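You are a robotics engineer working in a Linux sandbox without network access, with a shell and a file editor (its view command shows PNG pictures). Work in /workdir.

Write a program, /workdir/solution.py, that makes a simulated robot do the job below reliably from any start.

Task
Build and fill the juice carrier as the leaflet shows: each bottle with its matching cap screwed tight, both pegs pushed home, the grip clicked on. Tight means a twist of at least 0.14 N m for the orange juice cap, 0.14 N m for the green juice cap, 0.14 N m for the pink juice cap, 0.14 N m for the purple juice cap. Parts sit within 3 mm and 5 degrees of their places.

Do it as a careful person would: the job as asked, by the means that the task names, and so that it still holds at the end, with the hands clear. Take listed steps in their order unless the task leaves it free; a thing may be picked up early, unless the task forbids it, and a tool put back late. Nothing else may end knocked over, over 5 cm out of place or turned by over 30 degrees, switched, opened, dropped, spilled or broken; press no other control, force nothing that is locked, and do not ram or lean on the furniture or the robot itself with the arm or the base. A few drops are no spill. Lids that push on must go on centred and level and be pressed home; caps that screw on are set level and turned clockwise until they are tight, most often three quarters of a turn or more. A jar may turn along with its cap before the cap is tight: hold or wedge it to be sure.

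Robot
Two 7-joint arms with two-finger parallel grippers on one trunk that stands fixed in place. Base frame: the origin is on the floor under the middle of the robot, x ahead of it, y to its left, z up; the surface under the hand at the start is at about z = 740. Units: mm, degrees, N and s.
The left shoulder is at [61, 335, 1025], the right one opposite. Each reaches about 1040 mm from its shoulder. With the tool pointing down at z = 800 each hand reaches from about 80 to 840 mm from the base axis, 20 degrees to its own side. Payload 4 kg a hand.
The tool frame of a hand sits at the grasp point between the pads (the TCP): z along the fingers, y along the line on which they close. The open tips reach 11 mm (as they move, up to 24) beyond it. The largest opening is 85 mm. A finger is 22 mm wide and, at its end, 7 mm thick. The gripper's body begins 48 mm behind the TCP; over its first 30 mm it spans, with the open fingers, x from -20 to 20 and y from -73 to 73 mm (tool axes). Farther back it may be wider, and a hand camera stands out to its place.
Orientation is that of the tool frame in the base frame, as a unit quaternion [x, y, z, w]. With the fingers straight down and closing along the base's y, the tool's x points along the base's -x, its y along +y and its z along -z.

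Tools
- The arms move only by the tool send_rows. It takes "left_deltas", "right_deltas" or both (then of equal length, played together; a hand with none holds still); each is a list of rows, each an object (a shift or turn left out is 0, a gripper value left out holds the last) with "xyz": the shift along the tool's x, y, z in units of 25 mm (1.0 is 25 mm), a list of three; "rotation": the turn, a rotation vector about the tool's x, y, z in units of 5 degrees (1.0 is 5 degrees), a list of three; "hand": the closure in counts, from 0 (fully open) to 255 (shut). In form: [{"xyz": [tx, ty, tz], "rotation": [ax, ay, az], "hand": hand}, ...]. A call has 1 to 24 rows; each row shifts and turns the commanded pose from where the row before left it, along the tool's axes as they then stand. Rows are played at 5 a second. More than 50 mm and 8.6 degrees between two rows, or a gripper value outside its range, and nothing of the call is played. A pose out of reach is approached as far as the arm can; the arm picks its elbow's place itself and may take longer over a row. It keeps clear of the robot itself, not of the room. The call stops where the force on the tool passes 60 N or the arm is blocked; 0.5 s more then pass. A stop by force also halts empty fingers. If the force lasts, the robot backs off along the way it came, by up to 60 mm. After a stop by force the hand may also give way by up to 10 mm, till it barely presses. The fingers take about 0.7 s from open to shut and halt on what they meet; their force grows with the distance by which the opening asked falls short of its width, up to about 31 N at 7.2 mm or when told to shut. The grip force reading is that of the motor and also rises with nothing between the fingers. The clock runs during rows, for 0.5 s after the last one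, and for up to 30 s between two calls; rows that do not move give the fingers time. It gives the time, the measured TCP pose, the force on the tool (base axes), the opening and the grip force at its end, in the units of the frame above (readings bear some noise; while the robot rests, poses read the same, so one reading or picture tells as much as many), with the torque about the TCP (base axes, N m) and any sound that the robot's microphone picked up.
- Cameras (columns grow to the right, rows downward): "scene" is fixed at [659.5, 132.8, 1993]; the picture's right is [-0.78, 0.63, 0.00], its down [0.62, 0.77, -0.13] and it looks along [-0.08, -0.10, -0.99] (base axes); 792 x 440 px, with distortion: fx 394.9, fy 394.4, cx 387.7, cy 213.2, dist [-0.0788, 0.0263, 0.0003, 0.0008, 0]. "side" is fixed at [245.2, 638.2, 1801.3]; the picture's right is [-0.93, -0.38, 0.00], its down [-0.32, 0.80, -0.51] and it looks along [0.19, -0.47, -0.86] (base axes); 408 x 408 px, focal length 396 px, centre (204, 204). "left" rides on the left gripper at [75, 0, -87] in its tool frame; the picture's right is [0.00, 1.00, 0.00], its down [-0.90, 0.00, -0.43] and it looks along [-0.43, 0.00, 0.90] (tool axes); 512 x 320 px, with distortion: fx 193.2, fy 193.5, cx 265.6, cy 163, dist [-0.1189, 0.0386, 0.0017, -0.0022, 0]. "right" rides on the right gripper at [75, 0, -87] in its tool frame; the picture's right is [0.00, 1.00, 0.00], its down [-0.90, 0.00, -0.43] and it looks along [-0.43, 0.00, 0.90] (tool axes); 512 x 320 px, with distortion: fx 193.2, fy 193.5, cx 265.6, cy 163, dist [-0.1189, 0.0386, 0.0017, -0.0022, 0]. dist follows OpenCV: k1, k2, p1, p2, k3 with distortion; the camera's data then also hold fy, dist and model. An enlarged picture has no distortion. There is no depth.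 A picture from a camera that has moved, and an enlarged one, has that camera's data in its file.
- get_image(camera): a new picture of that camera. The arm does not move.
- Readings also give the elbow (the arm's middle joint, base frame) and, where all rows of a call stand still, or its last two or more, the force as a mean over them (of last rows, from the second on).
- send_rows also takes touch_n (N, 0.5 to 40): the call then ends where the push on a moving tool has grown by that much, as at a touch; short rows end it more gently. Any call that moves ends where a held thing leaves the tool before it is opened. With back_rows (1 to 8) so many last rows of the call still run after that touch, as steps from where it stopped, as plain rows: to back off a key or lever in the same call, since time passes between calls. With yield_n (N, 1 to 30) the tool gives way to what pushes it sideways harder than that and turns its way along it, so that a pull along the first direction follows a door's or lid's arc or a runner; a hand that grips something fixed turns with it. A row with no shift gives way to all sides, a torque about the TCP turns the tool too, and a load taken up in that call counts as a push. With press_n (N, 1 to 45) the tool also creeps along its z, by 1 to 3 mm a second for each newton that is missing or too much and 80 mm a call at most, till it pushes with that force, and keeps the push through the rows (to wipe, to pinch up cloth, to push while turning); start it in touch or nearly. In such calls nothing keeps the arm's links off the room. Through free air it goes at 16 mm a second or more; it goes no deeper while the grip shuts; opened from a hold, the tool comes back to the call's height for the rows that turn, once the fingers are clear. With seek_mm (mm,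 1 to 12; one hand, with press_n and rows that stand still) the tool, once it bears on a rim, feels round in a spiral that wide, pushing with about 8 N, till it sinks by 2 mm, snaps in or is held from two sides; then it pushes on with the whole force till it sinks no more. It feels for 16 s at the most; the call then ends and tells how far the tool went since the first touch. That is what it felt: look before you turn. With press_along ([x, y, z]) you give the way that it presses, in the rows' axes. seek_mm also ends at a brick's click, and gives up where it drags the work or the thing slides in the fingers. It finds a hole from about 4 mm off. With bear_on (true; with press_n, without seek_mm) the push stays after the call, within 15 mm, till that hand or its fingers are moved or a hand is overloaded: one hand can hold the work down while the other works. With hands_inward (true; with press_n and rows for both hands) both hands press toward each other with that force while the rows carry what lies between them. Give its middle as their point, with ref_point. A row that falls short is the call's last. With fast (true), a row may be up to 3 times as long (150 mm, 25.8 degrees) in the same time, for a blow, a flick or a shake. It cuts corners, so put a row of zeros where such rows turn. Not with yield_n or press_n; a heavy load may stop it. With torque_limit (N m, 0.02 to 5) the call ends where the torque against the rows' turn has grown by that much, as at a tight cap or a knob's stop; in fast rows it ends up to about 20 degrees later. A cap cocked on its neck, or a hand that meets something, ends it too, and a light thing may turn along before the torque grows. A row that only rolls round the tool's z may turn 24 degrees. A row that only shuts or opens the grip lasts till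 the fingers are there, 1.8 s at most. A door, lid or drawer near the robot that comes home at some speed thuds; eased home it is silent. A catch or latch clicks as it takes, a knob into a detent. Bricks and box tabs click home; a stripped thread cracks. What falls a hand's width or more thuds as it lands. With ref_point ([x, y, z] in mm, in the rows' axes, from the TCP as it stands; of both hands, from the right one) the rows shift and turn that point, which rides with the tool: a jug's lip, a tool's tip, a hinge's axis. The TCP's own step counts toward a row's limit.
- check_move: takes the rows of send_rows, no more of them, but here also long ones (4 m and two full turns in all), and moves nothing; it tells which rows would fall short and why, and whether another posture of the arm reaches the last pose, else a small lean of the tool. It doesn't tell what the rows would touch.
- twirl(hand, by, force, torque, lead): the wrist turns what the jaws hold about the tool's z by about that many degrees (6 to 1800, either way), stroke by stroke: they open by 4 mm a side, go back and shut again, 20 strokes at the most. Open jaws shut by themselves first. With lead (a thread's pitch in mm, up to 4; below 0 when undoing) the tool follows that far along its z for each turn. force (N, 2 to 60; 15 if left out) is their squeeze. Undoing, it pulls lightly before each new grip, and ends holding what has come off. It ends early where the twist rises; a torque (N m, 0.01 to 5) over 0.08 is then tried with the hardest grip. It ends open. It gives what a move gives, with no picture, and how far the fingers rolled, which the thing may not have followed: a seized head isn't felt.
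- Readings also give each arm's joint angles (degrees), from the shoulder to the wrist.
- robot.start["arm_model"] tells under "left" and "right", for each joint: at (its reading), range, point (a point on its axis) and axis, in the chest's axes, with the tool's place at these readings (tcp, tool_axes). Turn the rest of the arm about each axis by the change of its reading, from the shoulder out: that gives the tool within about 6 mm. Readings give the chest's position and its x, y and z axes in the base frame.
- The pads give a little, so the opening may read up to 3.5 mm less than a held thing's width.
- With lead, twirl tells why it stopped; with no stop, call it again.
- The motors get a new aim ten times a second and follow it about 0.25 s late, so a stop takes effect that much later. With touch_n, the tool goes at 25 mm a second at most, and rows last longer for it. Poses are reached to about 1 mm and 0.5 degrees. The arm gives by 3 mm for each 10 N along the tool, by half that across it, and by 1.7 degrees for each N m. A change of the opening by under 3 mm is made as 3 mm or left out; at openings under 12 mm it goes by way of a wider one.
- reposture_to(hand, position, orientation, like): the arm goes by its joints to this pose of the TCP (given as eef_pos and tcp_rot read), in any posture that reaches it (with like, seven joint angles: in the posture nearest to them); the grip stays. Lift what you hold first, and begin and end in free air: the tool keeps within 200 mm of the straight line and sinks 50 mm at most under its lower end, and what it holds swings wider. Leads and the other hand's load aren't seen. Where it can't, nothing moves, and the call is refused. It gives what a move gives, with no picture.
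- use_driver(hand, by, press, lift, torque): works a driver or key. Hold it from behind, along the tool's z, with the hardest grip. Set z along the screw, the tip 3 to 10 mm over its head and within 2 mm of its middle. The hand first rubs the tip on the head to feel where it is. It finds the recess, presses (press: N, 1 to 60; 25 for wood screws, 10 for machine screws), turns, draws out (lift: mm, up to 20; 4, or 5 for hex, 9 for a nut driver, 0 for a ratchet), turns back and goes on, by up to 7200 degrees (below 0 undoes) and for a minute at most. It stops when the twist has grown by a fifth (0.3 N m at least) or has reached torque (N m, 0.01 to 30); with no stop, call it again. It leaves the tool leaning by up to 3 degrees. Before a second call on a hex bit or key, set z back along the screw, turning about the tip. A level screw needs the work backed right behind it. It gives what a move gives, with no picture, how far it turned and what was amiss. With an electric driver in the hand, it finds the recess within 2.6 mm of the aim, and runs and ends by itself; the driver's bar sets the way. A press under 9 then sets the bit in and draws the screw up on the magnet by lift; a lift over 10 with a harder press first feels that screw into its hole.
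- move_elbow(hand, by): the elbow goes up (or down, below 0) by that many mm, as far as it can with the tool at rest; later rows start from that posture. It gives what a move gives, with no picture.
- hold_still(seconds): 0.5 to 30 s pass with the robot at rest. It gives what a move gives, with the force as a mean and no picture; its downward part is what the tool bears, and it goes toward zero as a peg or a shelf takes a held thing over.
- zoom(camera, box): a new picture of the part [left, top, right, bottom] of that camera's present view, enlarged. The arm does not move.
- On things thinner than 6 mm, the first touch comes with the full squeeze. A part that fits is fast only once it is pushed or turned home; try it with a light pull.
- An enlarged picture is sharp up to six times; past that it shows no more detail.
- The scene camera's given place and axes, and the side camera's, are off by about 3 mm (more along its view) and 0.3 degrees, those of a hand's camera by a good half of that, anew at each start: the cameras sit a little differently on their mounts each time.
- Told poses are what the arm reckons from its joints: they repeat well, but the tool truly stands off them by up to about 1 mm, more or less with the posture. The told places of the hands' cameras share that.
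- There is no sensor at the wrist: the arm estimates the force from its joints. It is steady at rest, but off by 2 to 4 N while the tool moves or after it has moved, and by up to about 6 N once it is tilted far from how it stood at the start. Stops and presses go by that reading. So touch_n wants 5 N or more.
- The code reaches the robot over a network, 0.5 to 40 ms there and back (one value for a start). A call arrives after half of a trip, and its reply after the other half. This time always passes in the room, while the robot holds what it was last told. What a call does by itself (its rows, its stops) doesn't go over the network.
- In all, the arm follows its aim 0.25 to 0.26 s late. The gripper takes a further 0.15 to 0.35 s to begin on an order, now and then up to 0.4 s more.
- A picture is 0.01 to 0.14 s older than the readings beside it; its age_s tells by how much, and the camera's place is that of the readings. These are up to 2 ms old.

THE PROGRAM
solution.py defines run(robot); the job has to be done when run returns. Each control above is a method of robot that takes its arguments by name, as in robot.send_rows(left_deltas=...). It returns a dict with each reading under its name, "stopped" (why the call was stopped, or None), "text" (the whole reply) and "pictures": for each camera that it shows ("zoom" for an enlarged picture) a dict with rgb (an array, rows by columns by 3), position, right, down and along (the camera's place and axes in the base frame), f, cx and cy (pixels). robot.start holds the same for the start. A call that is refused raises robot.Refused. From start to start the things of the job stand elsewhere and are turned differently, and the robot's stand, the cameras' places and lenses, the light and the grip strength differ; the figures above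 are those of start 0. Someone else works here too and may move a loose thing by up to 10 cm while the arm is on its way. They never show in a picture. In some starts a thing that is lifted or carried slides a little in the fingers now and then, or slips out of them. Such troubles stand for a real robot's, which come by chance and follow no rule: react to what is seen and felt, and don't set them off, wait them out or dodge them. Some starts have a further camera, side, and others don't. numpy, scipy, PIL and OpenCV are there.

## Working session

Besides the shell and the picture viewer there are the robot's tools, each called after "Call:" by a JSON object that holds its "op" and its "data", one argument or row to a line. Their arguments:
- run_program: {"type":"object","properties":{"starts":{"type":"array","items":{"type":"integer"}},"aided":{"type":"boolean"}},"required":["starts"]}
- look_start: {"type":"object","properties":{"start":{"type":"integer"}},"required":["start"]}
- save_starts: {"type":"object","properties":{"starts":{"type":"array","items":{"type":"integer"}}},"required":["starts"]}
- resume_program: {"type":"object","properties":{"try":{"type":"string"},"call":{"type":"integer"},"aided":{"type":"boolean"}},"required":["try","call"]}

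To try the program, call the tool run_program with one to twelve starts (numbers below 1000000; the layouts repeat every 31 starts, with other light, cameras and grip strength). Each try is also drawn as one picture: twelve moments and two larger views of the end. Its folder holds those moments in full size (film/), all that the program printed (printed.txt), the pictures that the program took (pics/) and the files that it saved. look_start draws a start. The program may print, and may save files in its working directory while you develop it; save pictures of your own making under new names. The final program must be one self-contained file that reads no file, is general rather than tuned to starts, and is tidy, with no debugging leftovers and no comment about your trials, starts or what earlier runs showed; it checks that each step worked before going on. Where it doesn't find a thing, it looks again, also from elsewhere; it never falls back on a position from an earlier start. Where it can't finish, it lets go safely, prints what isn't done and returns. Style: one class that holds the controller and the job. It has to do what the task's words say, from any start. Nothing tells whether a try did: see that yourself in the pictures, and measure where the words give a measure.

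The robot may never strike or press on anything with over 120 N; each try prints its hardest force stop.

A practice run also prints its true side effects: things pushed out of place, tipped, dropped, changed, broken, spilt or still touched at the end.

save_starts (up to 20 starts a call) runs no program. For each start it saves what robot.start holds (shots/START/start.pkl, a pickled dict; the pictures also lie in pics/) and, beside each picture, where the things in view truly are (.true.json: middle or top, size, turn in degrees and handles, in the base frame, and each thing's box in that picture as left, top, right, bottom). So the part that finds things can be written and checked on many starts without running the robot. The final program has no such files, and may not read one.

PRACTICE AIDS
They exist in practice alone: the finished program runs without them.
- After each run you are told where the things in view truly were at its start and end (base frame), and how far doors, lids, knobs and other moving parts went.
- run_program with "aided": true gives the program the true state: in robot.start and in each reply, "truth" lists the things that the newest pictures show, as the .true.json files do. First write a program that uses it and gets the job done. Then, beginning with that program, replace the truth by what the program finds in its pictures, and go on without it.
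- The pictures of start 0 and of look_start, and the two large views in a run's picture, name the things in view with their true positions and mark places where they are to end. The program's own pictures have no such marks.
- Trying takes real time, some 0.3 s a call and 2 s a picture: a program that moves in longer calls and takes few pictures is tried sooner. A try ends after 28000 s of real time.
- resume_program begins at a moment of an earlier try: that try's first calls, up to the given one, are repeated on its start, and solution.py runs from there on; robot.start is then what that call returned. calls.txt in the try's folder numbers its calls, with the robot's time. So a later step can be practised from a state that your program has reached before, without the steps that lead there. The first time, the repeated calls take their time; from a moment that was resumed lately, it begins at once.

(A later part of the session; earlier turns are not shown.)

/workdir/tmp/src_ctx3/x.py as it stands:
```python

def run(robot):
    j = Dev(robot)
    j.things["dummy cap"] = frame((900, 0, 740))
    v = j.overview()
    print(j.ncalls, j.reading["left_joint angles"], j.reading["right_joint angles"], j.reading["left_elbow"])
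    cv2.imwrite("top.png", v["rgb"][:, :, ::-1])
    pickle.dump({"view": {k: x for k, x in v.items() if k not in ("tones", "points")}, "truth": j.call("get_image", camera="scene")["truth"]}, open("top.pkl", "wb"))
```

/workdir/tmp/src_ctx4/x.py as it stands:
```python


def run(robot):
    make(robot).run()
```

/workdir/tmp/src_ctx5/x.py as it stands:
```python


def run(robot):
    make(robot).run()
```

View /workdir/tmp/v.jpg

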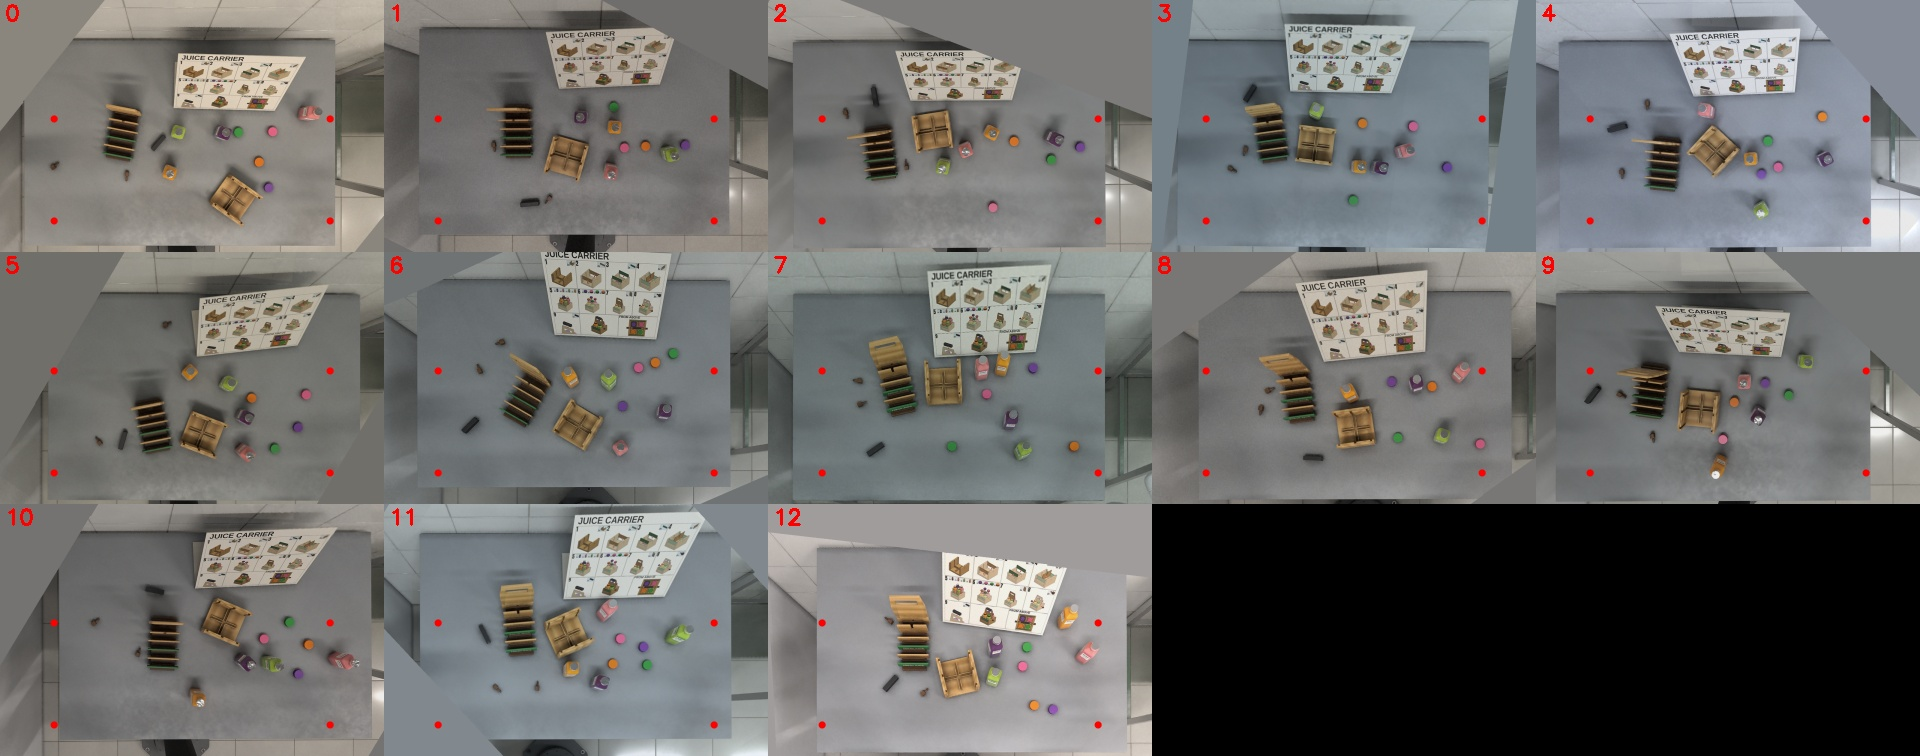

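```bash
cd /workdir && ls && wc -l src/*.py && cat build.sh && cat src/x.py 2>/dev/null | head -80
```

```text
build.sh
dg.sh
dry.py
dry2.py
dry3.py
dry4.py
dry5.py
dv.py
ed.py
explib.py
geo.py
hunts.py
lg.sh
mos.py
pics
runs
sheet.py
shots
solution.py
src
start0
t1.py
t10.py
t11.py
t12.py
t13.py
t14.py
t15.py
t16.py
t17.py
t18.py
t2.py
t3.py
t4.py
t5.py
t6.py
t7.py
t8.py
t9.py
tmp
vis.py
   345 src/a_core.py
   231 src/b_find.py
   192 src/c_parts.py
   592 src/d_arm.py
   170 src/dev.py
   687 src/e_job.py
    62 src/x.py
  2279 total
#!/bin/bash
# build.sh [tail files]: joins the sources into solution.py
cd /workdir/src && cat a_core.py $(ls b_*.py 2>/dev/null) c_parts.py d_arm.py e_job.py "$@" > ../solution.py && cd .. && python3 -c "
import time; t=time.time(); import solution; print('ok', round(time.time()-t,1))"


class Chaos(Dev):
    """Opens the fingers at a random point of a carry, to exercise the recovery."""
    odds = {"base": 0.3, "slat": 0.3, "divider": 0.5, "bottle": 0.3, "cap": 0.3, "handle": 0, "peg": 0.5, "grip": 0.7}

    def __init__(self, robot):
        super().__init__(robot)
        self.dice = np.random.default_rng(int(abs(sum(robot.start["left_eef_pos"])) * 10) + SEED)
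        self.doom = [n for n in KIT if self.dice.random() < self.odds.get(kind_of(n), 0)]
        self.left, self.given_up, self.fails = None, [], {}
        log("doomed", self.doom)

    def grip(self, hand, name, hold):
        far = norm(place_of(self.pose(name) - self.pose("base"))) if name != "base" else 60
        super().grip(hand, name, hold)
        self.left = 12 + far * self.dice.uniform(0, 1) ** 2.5 if name in self.doom and name in self.things else None

    def follow(self, hand, poses, gap=None, **options):
        if self.held[hand] and self.left is not None and not options:
            for k, (a, b) in enumerate(zip([self.aim[hand], *poses], poses)):
                self.left -= norm(place_of(a - b))
                if self.left <= 0:
                    name, self.left = self.held[hand][0], None
                    self.doom.remove(name)
                    if k > 20: super().follow(hand, poses[:k - 20]); poses, k = poses[k - 20:], 20
                    part = (poses + [poses[-1]] * 3)[:k + 3]
                    rows = rows_along(self.aim[hand], part)
                    rows[k]["hand"] = closure(min(85, self.gap(hand) + 14))
                    self.call("send_rows", **{f"{hand}_deltas": rows})
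                    self.reset_aim(hand)
                    log("   DROP", name, place_of(self.pose(name)).round(), "base", place_of(self.pose("base")).round())
                    self.call("hold_still", seconds=0.5)
                    self.set_gap(hand, 0)
                    self.check_hold(hand)
                    return super().follow(hand, poses[k + 2:] or poses[-1:])
        return super().follow(hand, poses, gap, **options)

    def has_fallen(self, name):
        return name not in self.given_up and super().has_fallen(name)

    def attempt(self, title, action):
        ok = super().attempt(title, action)
        if not ok and title in KIT:
            self.fails[title] = self.fails.get(title, 0) + 1
            if self.fails[title] >= 4:
                log("!! GIVEN UP", title)
                self.given_up += [n for n in KIT if self.has_fallen(n)] + [title]
                self.finished += [title] + ([title.replace("bottle", "cap")] if "bottle" in title else [])
                if title in ("handle", "grip"): self.finished += ["grip", "clicking the grip"]
                if title in ("handle", *PEGS): self.finished += [*PEGS, "pressing the pegs"]
        return ok

    def survey(self, wanted):
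        for name in self.given_up: self.astray.pop(name, None)
        super().survey(wanted)

SEED = 0

def run(robot):
    print(os.getcwd())
    Chaos(robot).run()
```

```bash
cd /workdir && cat src/a_core.py src/b_find.py
```

```text
"""Builds and fills the juice carrier.

Lengths are in mm, angles in degrees, forces in N. A pose is a 4x4 matrix in the robot's base frame.
"""
import functools
import itertools

import cv2
import numpy as np
from scipy.ndimage import gaussian_filter, map_coordinates
from scipy.optimize import least_squares
from scipy.spatial import ConvexHull, cKDTree
from scipy.spatial.transform import Rotation

X, Y, Z = np.eye(3)
inv, norm = np.linalg.inv, np.linalg.norm


# ------------------------------------------------------------------ poses

def frame(position=(0, 0, 0), yaw=0.0):
    c, s = np.cos(np.radians(yaw)), np.sin(np.radians(yaw))
    return np.array([[c, -s, 0, position[0]], [s, c, 0, position[1]], [0, 0, 1, position[2]], [0, 0, 0, 1]], float)


def turn(rotvec):
    pose = np.eye(4)
    pose[:3, :3] = cv2.Rodrigues(np.radians(np.asarray(rotvec, float)))[0]
    return pose


def apply(pose, points):
    return np.asarray(points, float) @ pose[:3, :3].T + pose[:3, 3]


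def swing(a, b):
    """The shortest turn that takes direction a to direction b."""
    return turn(unit(np.cross(a, b)) * np.degrees(np.arctan2(norm(np.cross(a, b)), np.dot(a, b))))


def about(point, pose):
    return frame(point) @ pose @ frame(np.negative(point))


def place_of(pose):
    return pose[:3, 3]


def yaw_of(pose):
    return np.degrees(np.arctan2(pose[1, 0] - pose[0, 1], pose[0, 0] + pose[1, 1]))


def rotvec_of(pose):
    return Rotation.from_matrix(pose[:3, :3]).as_rotvec(degrees=True)


def moved(pose, axes, step):
    """The pose after a shift (step[:3]) and a turn (step[3:]) in the given axes."""
    return axes @ frame(step[:3]) @ turn(step[3:]) @ inv(axes) @ pose


def unit(v):
    return v / np.maximum(norm(v, axis=-1, keepdims=True), 1e-9)


def wrap(angle, period=360):
    return (angle + period / 2) % period - period / 2


# ------------------------------------------------------------------ shapes

def box(x, y, z):
    return np.array(list(itertools.product(x, y, z)), float)


def plate(outline, thickness):
    return np.array([(x, y, z) for x, z in outline for y in (-thickness / 2, thickness / 2)], float)


def ring(radius, z, half=0.0, n=24):
    """A circle, or with half > 0 a square with corners of that radius."""
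    angle = (np.arange(n) + 0.5) * 2 * np.pi / n
    c, s = np.cos(angle), np.sin(angle)
    r = radius / np.cos(np.pi / n / 1.5)
    return np.c_[r * c + half * np.sign(c), r * s + half * np.sign(s), np.full(n, z)]


def mirrored(*pieces, axis=0):
    return [piece * (1 - 2 * np.eye(3)[axis] * flip) for piece in pieces for flip in (0, 1)]


def edge_rows(a, b, n1, n2, spacing):
    """Points along an edge, each with the edge's direction and the normals of its two faces."""
    n = max(1, int(norm(b - a) / spacing))
    return [[a + (b - a) * (t + 0.5) / n, unit(b - a), n1, n2] for t in range(n)]


def hull_edges(hull, spacing):
    rows = []
    for i, neighbours in enumerate(hull.neighbors):
        for j in neighbours[neighbours > i]:
            n1, n2 = hull.equations[i, :3], hull.equations[j, :3]
            if n1 @ n2 < 0.9999:
                rows += edge_rows(*hull.points[np.intersect1d(hull.simplices[i], hull.simplices[j])], n1, n2, spacing)
    return np.array(rows)


def hull_skin(hull, spacing):
    """Points all over the surface, about that far apart."""
    points = []
    for a, b, c in hull.points[hull.simplices]:
        n = int(1.5 * max(norm(b - a), norm(c - a)) / spacing) + 1
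        u, v = np.triu_indices(n + 1)
        points.append(a + np.outer(u, b - a) / n + np.outer(n - v, c - a) / n)
    points = np.vstack(points)
    return points[np.unique(np.floor(points / spacing), axis=0, return_index=True)[1]]


def shape(*pieces, marks=(), spacing=3.0, bevel=0.5, bare=()):
    """A body made of convex pieces, each given by its corner points, with flat marks given by their corners.

    The pieces whose numbers are in bare do not have the body's colour.
    """
    hulls = [ConvexHull(piece) for piece in pieces]
    planes = [np.unique(hull.equations.round(5), axis=0) for hull in hulls]
    edges = []
    for k, hull in enumerate(hulls):
        rows = hull_edges(hull, spacing)
        for other in planes[:k] + planes[k + 1:]:
            rows = rows[(rows[:, 0] @ other[:, :3].T + other[:, 3]).max(1) > 0.4]
        edges.append(rows)
    for mark in marks:
        normal = unit(np.cross(mark[1] - mark[0], mark[2] - mark[1]))
        edges += [edge_rows(mark[k - 1], mark[k], normal, normal, spacing) for k in range(len(mark))]
    corners = np.vstack(pieces)
    return {"pieces": pieces, "planes": planes, "edges": np.vstack(edges), "bevel": bevel, "corners": corners,
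            "bare": bare,
            "skin": np.vstack([hull_skin(hull, 2 * spacing) for hull in hulls]),
            "bounds": np.array([corners.min(0), corners.max(0)]), "middle": (corners.min(0) + corners.max(0)) / 2}


def skins(bodies):
    return np.vstack([apply(pose, model["skin"]) for model, pose in bodies])


@functools.cache
def gripper_boxes(gap):
    """The gripper with its camera and wrist, as boxes (lowest and highest corner) in the tool frame."""
    h = gap / 2
    tip = np.sqrt(57.15 ** 2 - (h - 5.5) ** 2) - 33
    knuckle = 64 + 0.22 * h
    finger = [[(-11, h, tip - 7), (11, h + 7.5, tip)], [(-11, h, tip - 40), (11, h + 14, tip - 7)],
              [(-18, h, -60), (18, h + 14, tip - 38)]]
    depths, widths = np.linspace(tip - 41, -62, 6), np.linspace(min(h + 28, knuckle), knuckle, 6)
    finger += [[(-14, h, depths[k + 1]), (14, widths[k + 1], depths[k])] for k in range(5)]
    other = [[(a[0], -b[1], a[2]), (b[0], -a[1], b[2])] for a, b in finger]
    body = [[(-14, -knuckle, -80), (14, knuckle, -62)], [(-20, -43, -100), (20, 43, -48)],
            [(-54, -14, -122), (0, 14, -80)], [(0, -14, -130), (102, 14, -78)],
            [(-38, -22, -150), (38, 22, -92)], [(-22, -38, -150), (22, 38, -92)],
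            [(0, -45, -172), (80, 45, -140)], [(-44, -44, -355), (44, 44, -140)]]
    return np.array(finger + other + body, float)


def lowest_point(tool, gap):
    boxes = gripper_boxes(gap)
    return (apply(tool, boxes.mean(1))[:, 2] - (boxes[:, 1] - boxes[:, 0]) / 2 @ np.abs(tool[2, :3])).min()


def box_distance(points, bounds):
    """Smallest distance from the points to the boxes; below zero where a point is inside."""
    if not len(points):
        return np.inf
    beyond = np.abs(points[:, None] - bounds.mean(1)) - (bounds[:, 1] - bounds[:, 0]) / 2
    return (norm(np.maximum(beyond, 0), axis=2) + np.minimum(beyond.max(2), 0)).min()


# ------------------------------------------------------------------ pictures

def as_view(picture, correction=np.eye(4)):
    """A picture with its camera's pose, its tones on a logarithmic scale, and its colours against its grey parts."""
    pose = frame(picture["position"])
    pose[:3, :3] = Rotation.from_matrix(np.c_[picture["right"], picture["down"], picture["along"]]).as_matrix()
    r, g, b = np.log(cv2.GaussianBlur(picture["rgb"].astype(np.float32), (0, 0), 1.0) + 25).transpose(2, 0, 1)
    tones = np.dstack([0.25 * (r + g + b), r - b, 1.2 * g - 0.6 * (r + b)])
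    some = tones[::4, ::4].reshape(-1, 3)
    chroma = norm(some[:, 1:], axis=1)
    light, u, v = (tones - np.median(some[chroma <= max(0.25, chroma.min())], axis=0)).transpose(2, 0, 1)
    return {**picture, "pose": correction @ pose, "tones": tones, "covers": [], "paints": {},
            "colours": (np.degrees(np.arctan2(v, u)), np.hypot(u, v), light), "vacant": np.ones_like(light)}


def project(view, points):
    p = apply(inv(view["pose"]), points)
    depth = np.maximum(p[..., 2], 1.0)
    x, y = p[..., 0] / depth, p[..., 1] / depth
    if "dist" in view:
        k1, k2, p1, p2, _ = view["dist"]
        r2 = x * x + y * y
        k = 1 + k1 * r2 + k2 * r2 * r2
        x, y = x * k + 2 * p1 * x * y + p2 * (r2 + 2 * x * x), y * k + p1 * (r2 + 2 * y * y) + 2 * p2 * x * y
    return np.stack([view["cx"] + view["f"] * x, view["cy"] + view.get("fy", view["f"]) * y], -1) - 0.5


def point_under(view, uv, height):
    """The point at that height which the pixel shows."""
    flat = (np.array(uv, float) + 0.5 - (view["cx"], view["cy"])) / (view["f"], view.get("fy", view["f"]))
    flat = cv2.undistortPoints(flat[None, None], np.eye(3), np.array(view.get("dist", np.zeros(5)), float))[0, 0]
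    eye, ray = place_of(view["pose"]), view["pose"][:3, :3] @ (*flat, 1)
    return eye + ray * (height - eye[2]) / min(ray[2], -0.1)


def sample(image, uv):
    uv = uv.astype(np.float32)
    return cv2.remap(image, uv[..., 0], uv[..., 1], cv2.INTER_LINEAR, borderMode=cv2.BORDER_REPLICATE)


def hidden(points, eye, model, pose):
    """Which of the points the body hides from the eye."""
    back = inv(pose)
    start = apply(back, points)
    way = apply(back, eye) - start
    result = np.zeros(len(points), bool)
    for planes in model["planes"]:
        offset, rate = start @ planes[:, :3].T + planes[:, 3], way @ planes[:, :3].T
        t = -offset / np.where(np.abs(rate) < 1e-9, 1e-9, rate)
        enter = np.where(rate <= -1e-9, t, 0).max(1).clip(0)
        leave = np.where(rate > -1e-9, t, 1).min(1).clip(None, 1)
        result |= enter < leave
    return result


def unhidden(points, eye, bodies):
    shown = np.ones(len(points), bool)
    for model, pose in bodies:
        shown[shown] = ~hidden(points[shown], eye, model, pose)
    return shown


def visible_edges(view, model, pose, others):
    """Points and directions of the outline and the sharp edges that the picture should show."""
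    eye = place_of(view["pose"])
    point = apply(pose, model["edges"][:, 0])
    along, n1, n2 = (model["edges"][:, 1:] @ pose[:3, :3].T).transpose(1, 0, 2)
    sight = unit(eye - point)
    f1, f2, bend = (n1 * sight).sum(1), (n2 * sight).sum(1), (n1 * n2).sum(1)
    outline = f1 * f2 <= 0
    keep = outline | ((f1 > 0.12) & (f2 > 0.12) & ((bend < 0.5) | (bend > 0.9999)))
    keep &= np.abs((along * sight).sum(1)) < 0.98
    outward = unit(n1 + n2)
    across = unit(np.cross(along, sight))
    across *= np.sign((across * outward).sum(1))[:, None]
    point = point + model["bevel"] * (np.where(outline[:, None], across, outward) - (n1 + n2) / (1 + bend)[:, None])
    point, along, outward = point[keep], along[keep], outward[keep]
    uv = project(view, point)
    height, width = view["rgb"].shape[:2]
    keep = (uv > 3).all(1) & (uv < (width - 4, height - 4)).all(1) & ((point - eye) @ view["pose"][:3, 2] > 20)
    lifted = point + (0.5 * model["bevel"] + 0.3) * outward
    keep[keep] = unhidden(lifted[keep], eye, [(model, pose), *others, *view["covers"]])
    return point[keep], along[keep]


def edge_profiles(view, point, along, reach):
    """Strength of the picture's edges on a line across each model edge, in half pixels."""
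    uv = project(view, point)
    tangent = unit(project(view, point + 0.1 * along) - uv)
    normal = tangent[:, ::-1] * (1, -1)
    line = uv[:, None] + np.arange(-reach - 1, reach + 1.1, 0.5)[None, :, None] * normal[:, None]
    tones = sum(sample(view["tones"], line + s * tangent[:, None]) for s in (-2, 0, 2)) / 3
    return uv, normal, norm(tones[:, 4:] - tones[:, :-4], axis=2) / 2


def nearest_peaks(strength, expected, window):
    """Offset (pixels) and worth (0 to 1) of the best edge near the expected offset on each line."""
    middle = strength.shape[1] // 2
    left, centre, right = strength[:, :-2], strength[:, 1:-1], strength[:, 2:]
    offset = (np.arange(1, strength.shape[1] - 1) - middle) / 2
    offset = offset + 0.25 * (left - right) / np.minimum(left - 2 * centre + right, -1e-9)
    worth = np.where((centre >= left) & (centre > right), centre / (centre + 0.03), 0)
    best = (worth * np.exp(-0.5 * ((offset - expected[:, None]) / window).clip(-9, 9) ** 2)).argmax(1)
    rows = np.arange(len(best))
    return np.where(worth[rows, best] > 0, offset[rows, best], middle), worth[rows, best]


def best_step(flow, strength, state, scatter, rng):
    """Random search, coarse to fine, for the step that puts most model edges on picture edges."""
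    pick = rng.permutation(len(flow))[:300]
    flow, worth = flow[pick], (strength / (strength + 0.03))[pick].astype(np.float32)
    middle = worth.shape[1] // 2
    steps = np.vstack([np.zeros(6), 1.2 * scatter * rng.standard_normal((3000, 6))])
    size = scatter * norm(flow, axis=1).mean()
    for shrink in (0.35, 0.17, 0.08, 0.04, 0.02):
        blur = max(0.7, 0.8 * shrink * size)
        table = cv2.GaussianBlur(cv2.dilate(worth, np.ones((1, 2 * int(blur) + 1))), (0, 1), 1.5 * blur)
        table -= table.mean(1, keepdims=True)
        table[:, [0, -1]] = 0
        index = np.rint(middle + 2 * steps @ flow.T).astype(int).clip(0, 2 * middle)
        score = table[np.arange(len(flow)), index].mean(1) - 0.002 * ((steps + state) ** 2).sum(1)
        elite = steps[np.argsort(-score)[:30]]
        steps = np.vstack([elite, np.repeat(elite, 25, 0) + shrink * scatter * rng.standard_normal((750, 6))])
    return elite[0]


def fit(model, pose, views, spread, axes=None, others=()):
    """The pose near the given one at which the model's edges lie on the pictures' edges.

    spread is the expected error, as shifts and turns in the given axes (the body's own if left out).
    The result's support is the share of the edges that were found.
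    """
    axes = pose if axes is None else axes
    spread = np.asarray(spread, float)
    rng = np.random.default_rng(0)
    state = np.zeros(6)
    for scatter in (1.0, 0.3, 0.0, 0.0):
        now = moved(pose, axes, state * spread)
        nudges = [moved(pose, axes, (state + 0.01 * e) * spread) @ inv(now) for e in np.eye(6)]
        parts = []
        for view in views:
            point, along = visible_edges(view, model, now, others)
            if len(point):
                uv = project(view, point)
                flow = np.stack([project(view, apply(nudge, point)) - uv for nudge in nudges], 2) / 0.01
                parts.append((view, point, along, flow))
        if sum(len(part[1]) for part in parts) < 12:
            return {"pose": pose, "support": 0.0, "count": 0, "matches": []}
        reach = int(min(70, 6 + 2.5 * scatter * max(norm(part[3], axis=(1, 2)).mean() for part in parts)))
        probes = [edge_profiles(view, point, along, reach) for view, point, along, _ in parts]
        flow = np.vstack([np.einsum("nk,nkj->nj", probe[1], part[3]) for probe, part in zip(probes, parts)])
        strength = np.vstack([probe[2] for probe in probes])
        step = best_step(flow, strength, state, scatter, rng) if scatter else np.zeros(6)
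        for window in (2.0, 1.5, 1.0, 1.0, 1.0):
            found, worth = nearest_peaks(strength, flow @ step, window)
            weight = 0.5 * worth ** 2 / (1 + ((found - flow @ step) / (0.7 * window)) ** 2) ** 2
            step = np.linalg.solve(flow.T @ (flow * weight[:, None]) + np.eye(6), flow.T @ (weight * found) - state)
        state = state + step
    hit = (np.abs(found - flow @ step) < 1.0) & (worth > 0.25)
    cuts = np.cumsum([len(part[1]) for part in parts])[:-1]
    matches = [(part[0], apply(inv(now), part[1]), probe[0] + f[:, None] * probe[1], probe[1], w)
               for part, probe, f, w in zip(parts, probes, np.split(found, cuts), np.split(weight, cuts))]
    return {"pose": moved(pose, axes, state * spread), "support": hit.mean(), "count": len(hit), "matches": matches}


def fit_twice(model, pose, views, near, far, axes=None, others=()):
    """The fit with the near spread, unless the one with the far spread is clearly better."""
    near, far = [fit(model, pose, views, spread, axes, others) for spread in (near, far)]
    return far if far["support"] > near["support"] + 0.12 else near


# ------------------------------------------------------------------ finding things

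def top_view(views, low, high, level, scale):
    """Pictures from one place, redrawn as one that looks straight down on that part of the table."""
    eye = place_of(views[0]["pose"])
    x, y = np.meshgrid(*[np.arange(high[k] - scale / 2, low[k], -scale) for k in (0, 1)], indexing="ij")
    points = np.dstack([x, y, np.full_like(x, level)])
    rgb, known = np.zeros(points.shape, np.float32), np.zeros(x.shape, bool)
    for view in views:
        uv = project(view, points)
        local = apply(inv(view["pose"]), points)
        inside = (uv > 1).all(2) & (uv < np.array(view["rgb"].shape[1::-1]) - 2).all(2)
        inside &= norm(local[..., :2], axis=2) < 2 * local[..., 2]
        part = sample(view["rgb"].astype(np.float32), uv)
        if (inside & known).any():
            part *= rgb[inside & known].mean(0) / part[inside & known].mean(0)
        rgb[inside], known = part[inside], known | inside
    rgb[~known] = np.median(rgb[known], axis=0)
    return as_view({"rgb": rgb.clip(0, 255).astype(np.uint8), "position": eye, "right": -Y, "down": -X, "along": -Z,
                    "f": (eye[2] - level) / scale, "cx": (high[1] - eye[1]) / scale, "cy": (high[0] - eye[0]) / scale})


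def paint_map(view, paint):
    """How well (0 to 1) each pixel fits a colour."""
    if paint not in view["paints"]:
        view["paints"][paint] = np.prod([(np.minimum(value - low, high - value) / soft + 1).clip(0, 1) for
                                         value, (low, high), soft in zip(view["colours"], paint, (4, 0.08, 0.1))], 0)
    return view["paints"][paint]


def fill(image, uv, value):
    cv2.fillConvexPoly(image, cv2.convexHull((16 * uv.clip(-1e4, 1e4)).astype(np.int32)), value, cv2.LINE_8, 4)


def blank_out(view, model, pose, margin=2.5):
    """Marks the pixels that show a body as accounted for."""
    for piece in model["pieces"]:
        grown = apply(pose, (piece[:, None] + margin * np.r_[np.eye(3), -np.eye(3)]).reshape(-1, 3))
        if ((grown - place_of(view["pose"])) @ view["pose"][:3, 2]).min() > 5:
            fill(view["vacant"], project(view, grown), 0)


def match(view, parts, pose, reach):
    """Lays the outlines of coloured parts (model, paint, pose in the group) over the picture, up to reach (mm) aside.

    Returns the best score and its pose. The score is the share of the right colours inside less that just outside.
    """
    paints = list({paint: None for _, paint, _ in parts})
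    pieces = [(apply(pose @ place, piece), 255 if k in model["bare"] else paints.index(paint) + 1)
              for model, paint, place in parts for k, piece in enumerate(model["pieces"])]
    corners = np.vstack([points for points, _ in pieces])
    middle = (corners.min(0) + corners.max(0)) / 2
    depths = (corners - place_of(view["pose"])) @ view["pose"][:3, 2]
    pixel, uv = depths.mean() / view["f"], project(view, corners)
    if depths.min() < 30 or np.ptp(uv, axis=0).max() > 1500:
        return -1.0, pose
    halo, reach = int(7 / pixel) + 1, int(reach / pixel)
    low = uv.min(0) - halo - 1
    size = (np.ptp(uv, axis=0) + 2 * halo + 4).astype(int)
    labels = np.zeros(size[::-1], np.uint8)
    for points, label in sorted(pieces, key=lambda piece: piece[0][:, 2].max()):
        fill(labels, project(view, points) - low, label)
    around = (cv2.dilate(labels, np.ones((2 * halo + 1,) * 2)) > 0) & (cv2.dilate(labels, np.ones((3, 3))) == 0)
    painted = max(1, ((labels > 0) & (labels < 255)).sum())
    window = np.array([[1, 0, reach - low[0]], [0, 1, reach - low[1]]]), tuple((size + 2 * reach).tolist())
    score = 0
    for label, paint in enumerate(paints, 1):
        found = cv2.warpAffine(paint_map(view, paint), *window) * cv2.warpAffine(view["vacant"], *window)
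        weights = ((labels == label) / painted - around / around.sum()).astype(np.float32)
        score = score + cv2.matchTemplate(found, weights, cv2.TM_CCORR)
    _, best, _, shift = cv2.minMaxLoc(score)
    return best, frame(point_under(view, project(view, middle) + shift - reach, middle[2]) - middle) @ pose


def settle(view, parts, rest, pose, reach, sweep):
    """Matches a group that rests in that way near the pose, then fits its first part's edges.

    Returns the pose and its merit: 1 for a thing in plain sight, about half of that for a half hidden one.
    """
    pivot = pose @ inv(rest) @ frame(apply(rest, parts[0][0]["middle"]))
    score, pose = max((match(view, parts, moved(pose, pivot, (0, 0, 0, 0, 0, angle)), reach)
                       for angle in {-sweep, 0, sweep}), key=lambda found: found[0])
    result = fit(parts[0][0], pose, [view], (reach / 5, reach / 5, 0.05, 0.01, 0.01, 0.01 + sweep), frame(place_of(pose)),
                 [(model, pose @ place) for model, _, place in parts[1:]])
    return result["pose"], score * (0.1 + 1.1 * result["support"])


def search(view, parts, rest, yaws):
    """Pose and merit of the best match anywhere on the table, for a group that rests at that height and lean."""
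    corners = apply(rest, np.vstack([apply(place, model["corners"]) for model, _, place in parts]))
    middle, size = (corners.min(0) + corners.max(0)) / 2, norm(np.ptp(corners, axis=0)[:2])
    pixels = size * view["f"] / (view["pose"][2, 3] - middle[2])
    mass = np.max([paint_map(view, paint) for _, paint, _ in parts], 0) * view["vacant"]
    inner, outer = [cv2.blur(cv2.blur(mass, (n, n)), (n, n)) for n in (int(0.4 * pixels) | 1, int(pixels) | 1)]
    contrast, best, tried = inner - outer, (rest, 0.0), 0
    while best[1] < 0.7 and tried < 5 and contrast.max() > 0.06:
        peak = cv2.minMaxLoc(contrast)[3]
        cv2.circle(contrast, peak, int(0.6 * pixels) + 1, 0, -1)
        place = point_under(view, peak, middle[2])
        if (WORK_AREA[0] < place[:2]).all() and (place[:2] < WORK_AREA[1]).all():
            tried += 1
            score, pose = max((match(view, parts, frame(place, yaw) @ frame(-middle) @ rest, 10 + size / 5)
                               for yaw in yaws), key=lambda found: found[0])
            if score > 0.75 * best[1]:
                found = settle(view, parts, rest, pose, 8 + size / 25, np.ptp(yaws[:2]) / 3)
                best = max(best, found, key=lambda found: found[1])
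    return best


def paint_share(view, model, paint, pose, others):
    """How much of what the picture should show of a body has its colour. Pixels that are accounted for count less."""
    points = apply(pose, 0.9 * model["skin"] + 0.1 * model["middle"])
    uv = project(view, points)
    shown = (uv > 0).all(1) & (uv < view["rgb"].shape[1::-1]).all(1)
    shown[shown] = unhidden(points[shown], place_of(view["pose"]), [*others, *view["covers"]])
    return sample(paint_map(view, paint) * (0.3 + 0.7 * view["vacant"]), uv[shown][None]).mean() if shown.any() else 0.0


def colour_cloud(views, paint, grid, others, holes):
    """For each point of the grid, how far the pictures speak for (1) or against (-2) a thing of that colour there.

    Holes in the colour up to that size (mm), as print and labels leave them, count as coloured.
    """
    cloud, points = np.zeros(grid.shape[:3]), grid.reshape(-1, *grid.shape[2:])
    for view in views:
        eye, size = place_of(view["pose"]), view["rgb"].shape[1::-1]
        scale = view["f"] / norm(points.mean((0, 1)) - eye)
        known = skins([*others, *view["covers"]])
        uv = project(view, known).round().astype(int)
        inside = (uv >= 0).all(1) & (uv < size).all(1) & ((known - eye) @ view["pose"][:3, 2] > 20)
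        depth = np.full(size[::-1], 1e4, np.float32)
        np.minimum.at(depth, tuple(uv[inside].T[::-1]), norm(known[inside] - eye, axis=1))
        depth = cv2.erode(depth, np.ones((int(7 * scale) | 1,) * 2))
        uv = project(view, points)
        shown = (uv > 0).all(2) & (uv < size).all(2) & (norm(points - eye, axis=2) < sample(depth, uv) + 5)
        found = paint_map(view, paint)
        own = cv2.morphologyEx(found * view["vacant"], cv2.MORPH_OPEN, np.ones((5, 5)))
        filled = cv2.morphologyEx(own, cv2.MORPH_CLOSE, np.ones((int(holes * scale) | 1,) * 2))
        worth = np.max([3 * own - 2, 2.6 * filled - 2, 2.15 * found - 2], 0)
        cloud += np.where(shown, sample(worth, uv), -0.1).reshape(cloud.shape) / len(views)
    return cloud


def cloud_poses(model, cloud, grid):
    """Different poses in which the model fills the cloud's brightest part, the best first."""
    rng, count, step = np.random.default_rng(0), 240, grid[1, 0, 0, 0] - grid[0, 0, 0, 0]
    points = rng.permutation(model["skin"])[:160] - model["middle"]
    radius = norm(points, axis=1).max()
    bright = gaussian_filter(cloud.clip(0), 1.5).ravel() ** 4 + 1e-12
    places = grid.reshape(-1, 3)[rng.choice(cloud.size, count, p=bright / bright.sum())]
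    square = Rotation.create_group("O")[rng.integers(24, size=count)]
    turns = (Rotation.from_rotvec(np.outer(rng.uniform(0, 2 * np.pi, count), Z)) * square).as_matrix()
    for blur, stride in ((3, 0.5), (2, 0.3), (1.2, 0.15), (0.7, 0.06), (0.5, 0.03)):
        table = gaussian_filter(cloud, blur)
        for _ in range(5):
            scale = stride * np.r_[0, rng.uniform(0.1, 1, 15)][:, None]
            spins = rng.standard_normal((count, 16, 3)) * scale * rng.choice((0.1, 1), (count, 16, 3))
            tried = Rotation.from_rotvec(spins.reshape(-1, 3)).as_matrix().reshape(count, 16, 3, 3) @ turns[:, None]
            spots = places[:, None] + radius / 2 * scale * rng.standard_normal((count, 16, 3))
            index = (points @ tried.swapaxes(2, 3) + spots[:, :, None] - grid[0, 0, 0]) / step
            scores = map_coordinates(table, np.moveaxis(index, -1, 0), order=1, cval=-1).mean(2) - 0.002 * spots[..., 2]
            best = np.arange(count), scores.argmax(1)
            turns, places = tried[best], spots[best]
    poses, outline = [], np.vstack([model["corners"], model["edges"][::5, 0]])
    for k in np.argsort(-scores[best]):
        pose = frame(places[k])
        pose[:3, :3] = turns[k]
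        pose = pose @ frame(-model["middle"])
        if all(cKDTree(model["edges"][:, 0]).query(apply(inv(other) @ pose, outline))[0].max() > 2.6 for other in poses):
            poses.append(pose)
        if len(poses) == 14:
            break
    return poses


def can_lie(model, pose, others, table):
    """Whether a body at that pose touches the table or another body, and is sunk in neither."""
    points = apply(pose, model["skin"])
    depths = [points[:, 2] - table]
    for body, place in others:
        local = apply(inv(place), points)
        depths += [(local @ planes[:, :3].T + planes[:, 3]).max(1) for planes in body["planes"]]
    depths = np.min(depths, 0)
    return depths.min() < 6 and points[:, 2].min() > table - 4 and (depths < -2).mean() < 0.06


def locate(model, paint, views, spot, others, table):
    """Fits a body that lies in any way near the spot to pictures from several sides."""
    radius = norm(model["bounds"][1] - model["middle"])
    step = (radius + 50) / 36
    across, heights = step * np.arange(-36, 37), np.arange(table - 3 * step, table + radius + 140, step)
    grid = np.stack(np.meshgrid(spot[0] + across, spot[1] + across, heights, indexing="ij"), -1)
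    cloud = np.where(grid[..., 2] > table - step, colour_cloud(views, paint, grid, others, 0.65 * radius), -1)
    others = [(body, pose) for body, pose in others if norm(apply(pose, body["skin"]) - spot, axis=1).min() < 300]

    def refined(pose):
        for shift in (2.5, 1):
            result = fit(model, pose, views, [shift] * 3 + [min(8, 90 * shift / radius)] * 3,
                         pose @ frame(model["middle"]), others)
            pose = result["pose"]
        # Each picture is judged by itself, as the camera's place is only known to a millimetre.
        singles = [fit(model, pose, [view], (0.9, 0.9, 0.9, 0.1, 0.1, 0.1), others=others) for view in views]
        result["support"] = sum(single["support"] * single["count"] for single in singles) / max(1, result["count"])
        result["share"] = np.mean([paint_share(view, model, paint, pose, others) for view in views])
        result["merit"] = (result["support"] - 0.45) * result["share"] * result["count"]
        return result

    results = [refined(pose) for pose in cloud_poses(model, cloud, grid)]
    first = max(results, key=lambda result: result["merit"])["pose"]
    results += [refined(first @ about(model["middle"], turn(rotvec))) for rotvec in (90 * X, 180 * X, 270 * X, 180 * Z)]
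    return max((result for result in results if can_lie(model, result["pose"], others, table)),
               key=lambda result: result["merit"], default=None)


def at_rest(model, pose, table):
    """The pose laid flat on the table, if it is so but for the error of measuring."""
    normals = ConvexHull(apply(pose, model["corners"])).equations[:, :3]
    flat = about(apply(pose, model["middle"]), swing(normals[normals[:, 2].argmin()], -Z)) @ pose
    flat = frame((table - apply(flat, model["corners"])[:, 2].min()) * Z) @ flat
    return flat if norm(apply(flat - pose, model["corners"]), axis=1).max() < 3.5 else pose


def reads_upright(views, pose):
    """Whether the print on a green slat is the right way up: the gap between its words is then right of the middle."""
    sights = [unit(apply(inv(pose), place_of(view["pose"])))[1] for view in views]
    view, side = views[np.abs(sights).argmax()], np.sign(max(sights, key=abs))
    left, right = [sample(view["tones"], project(view, apply(pose, box(xs, (3 * side,), (14.5, 15.5))))[None])[..., 0].mean()
                   for xs in (side * np.arange(2.5, 8), -side * np.arange(2.5, 8))]
    return left > right
```

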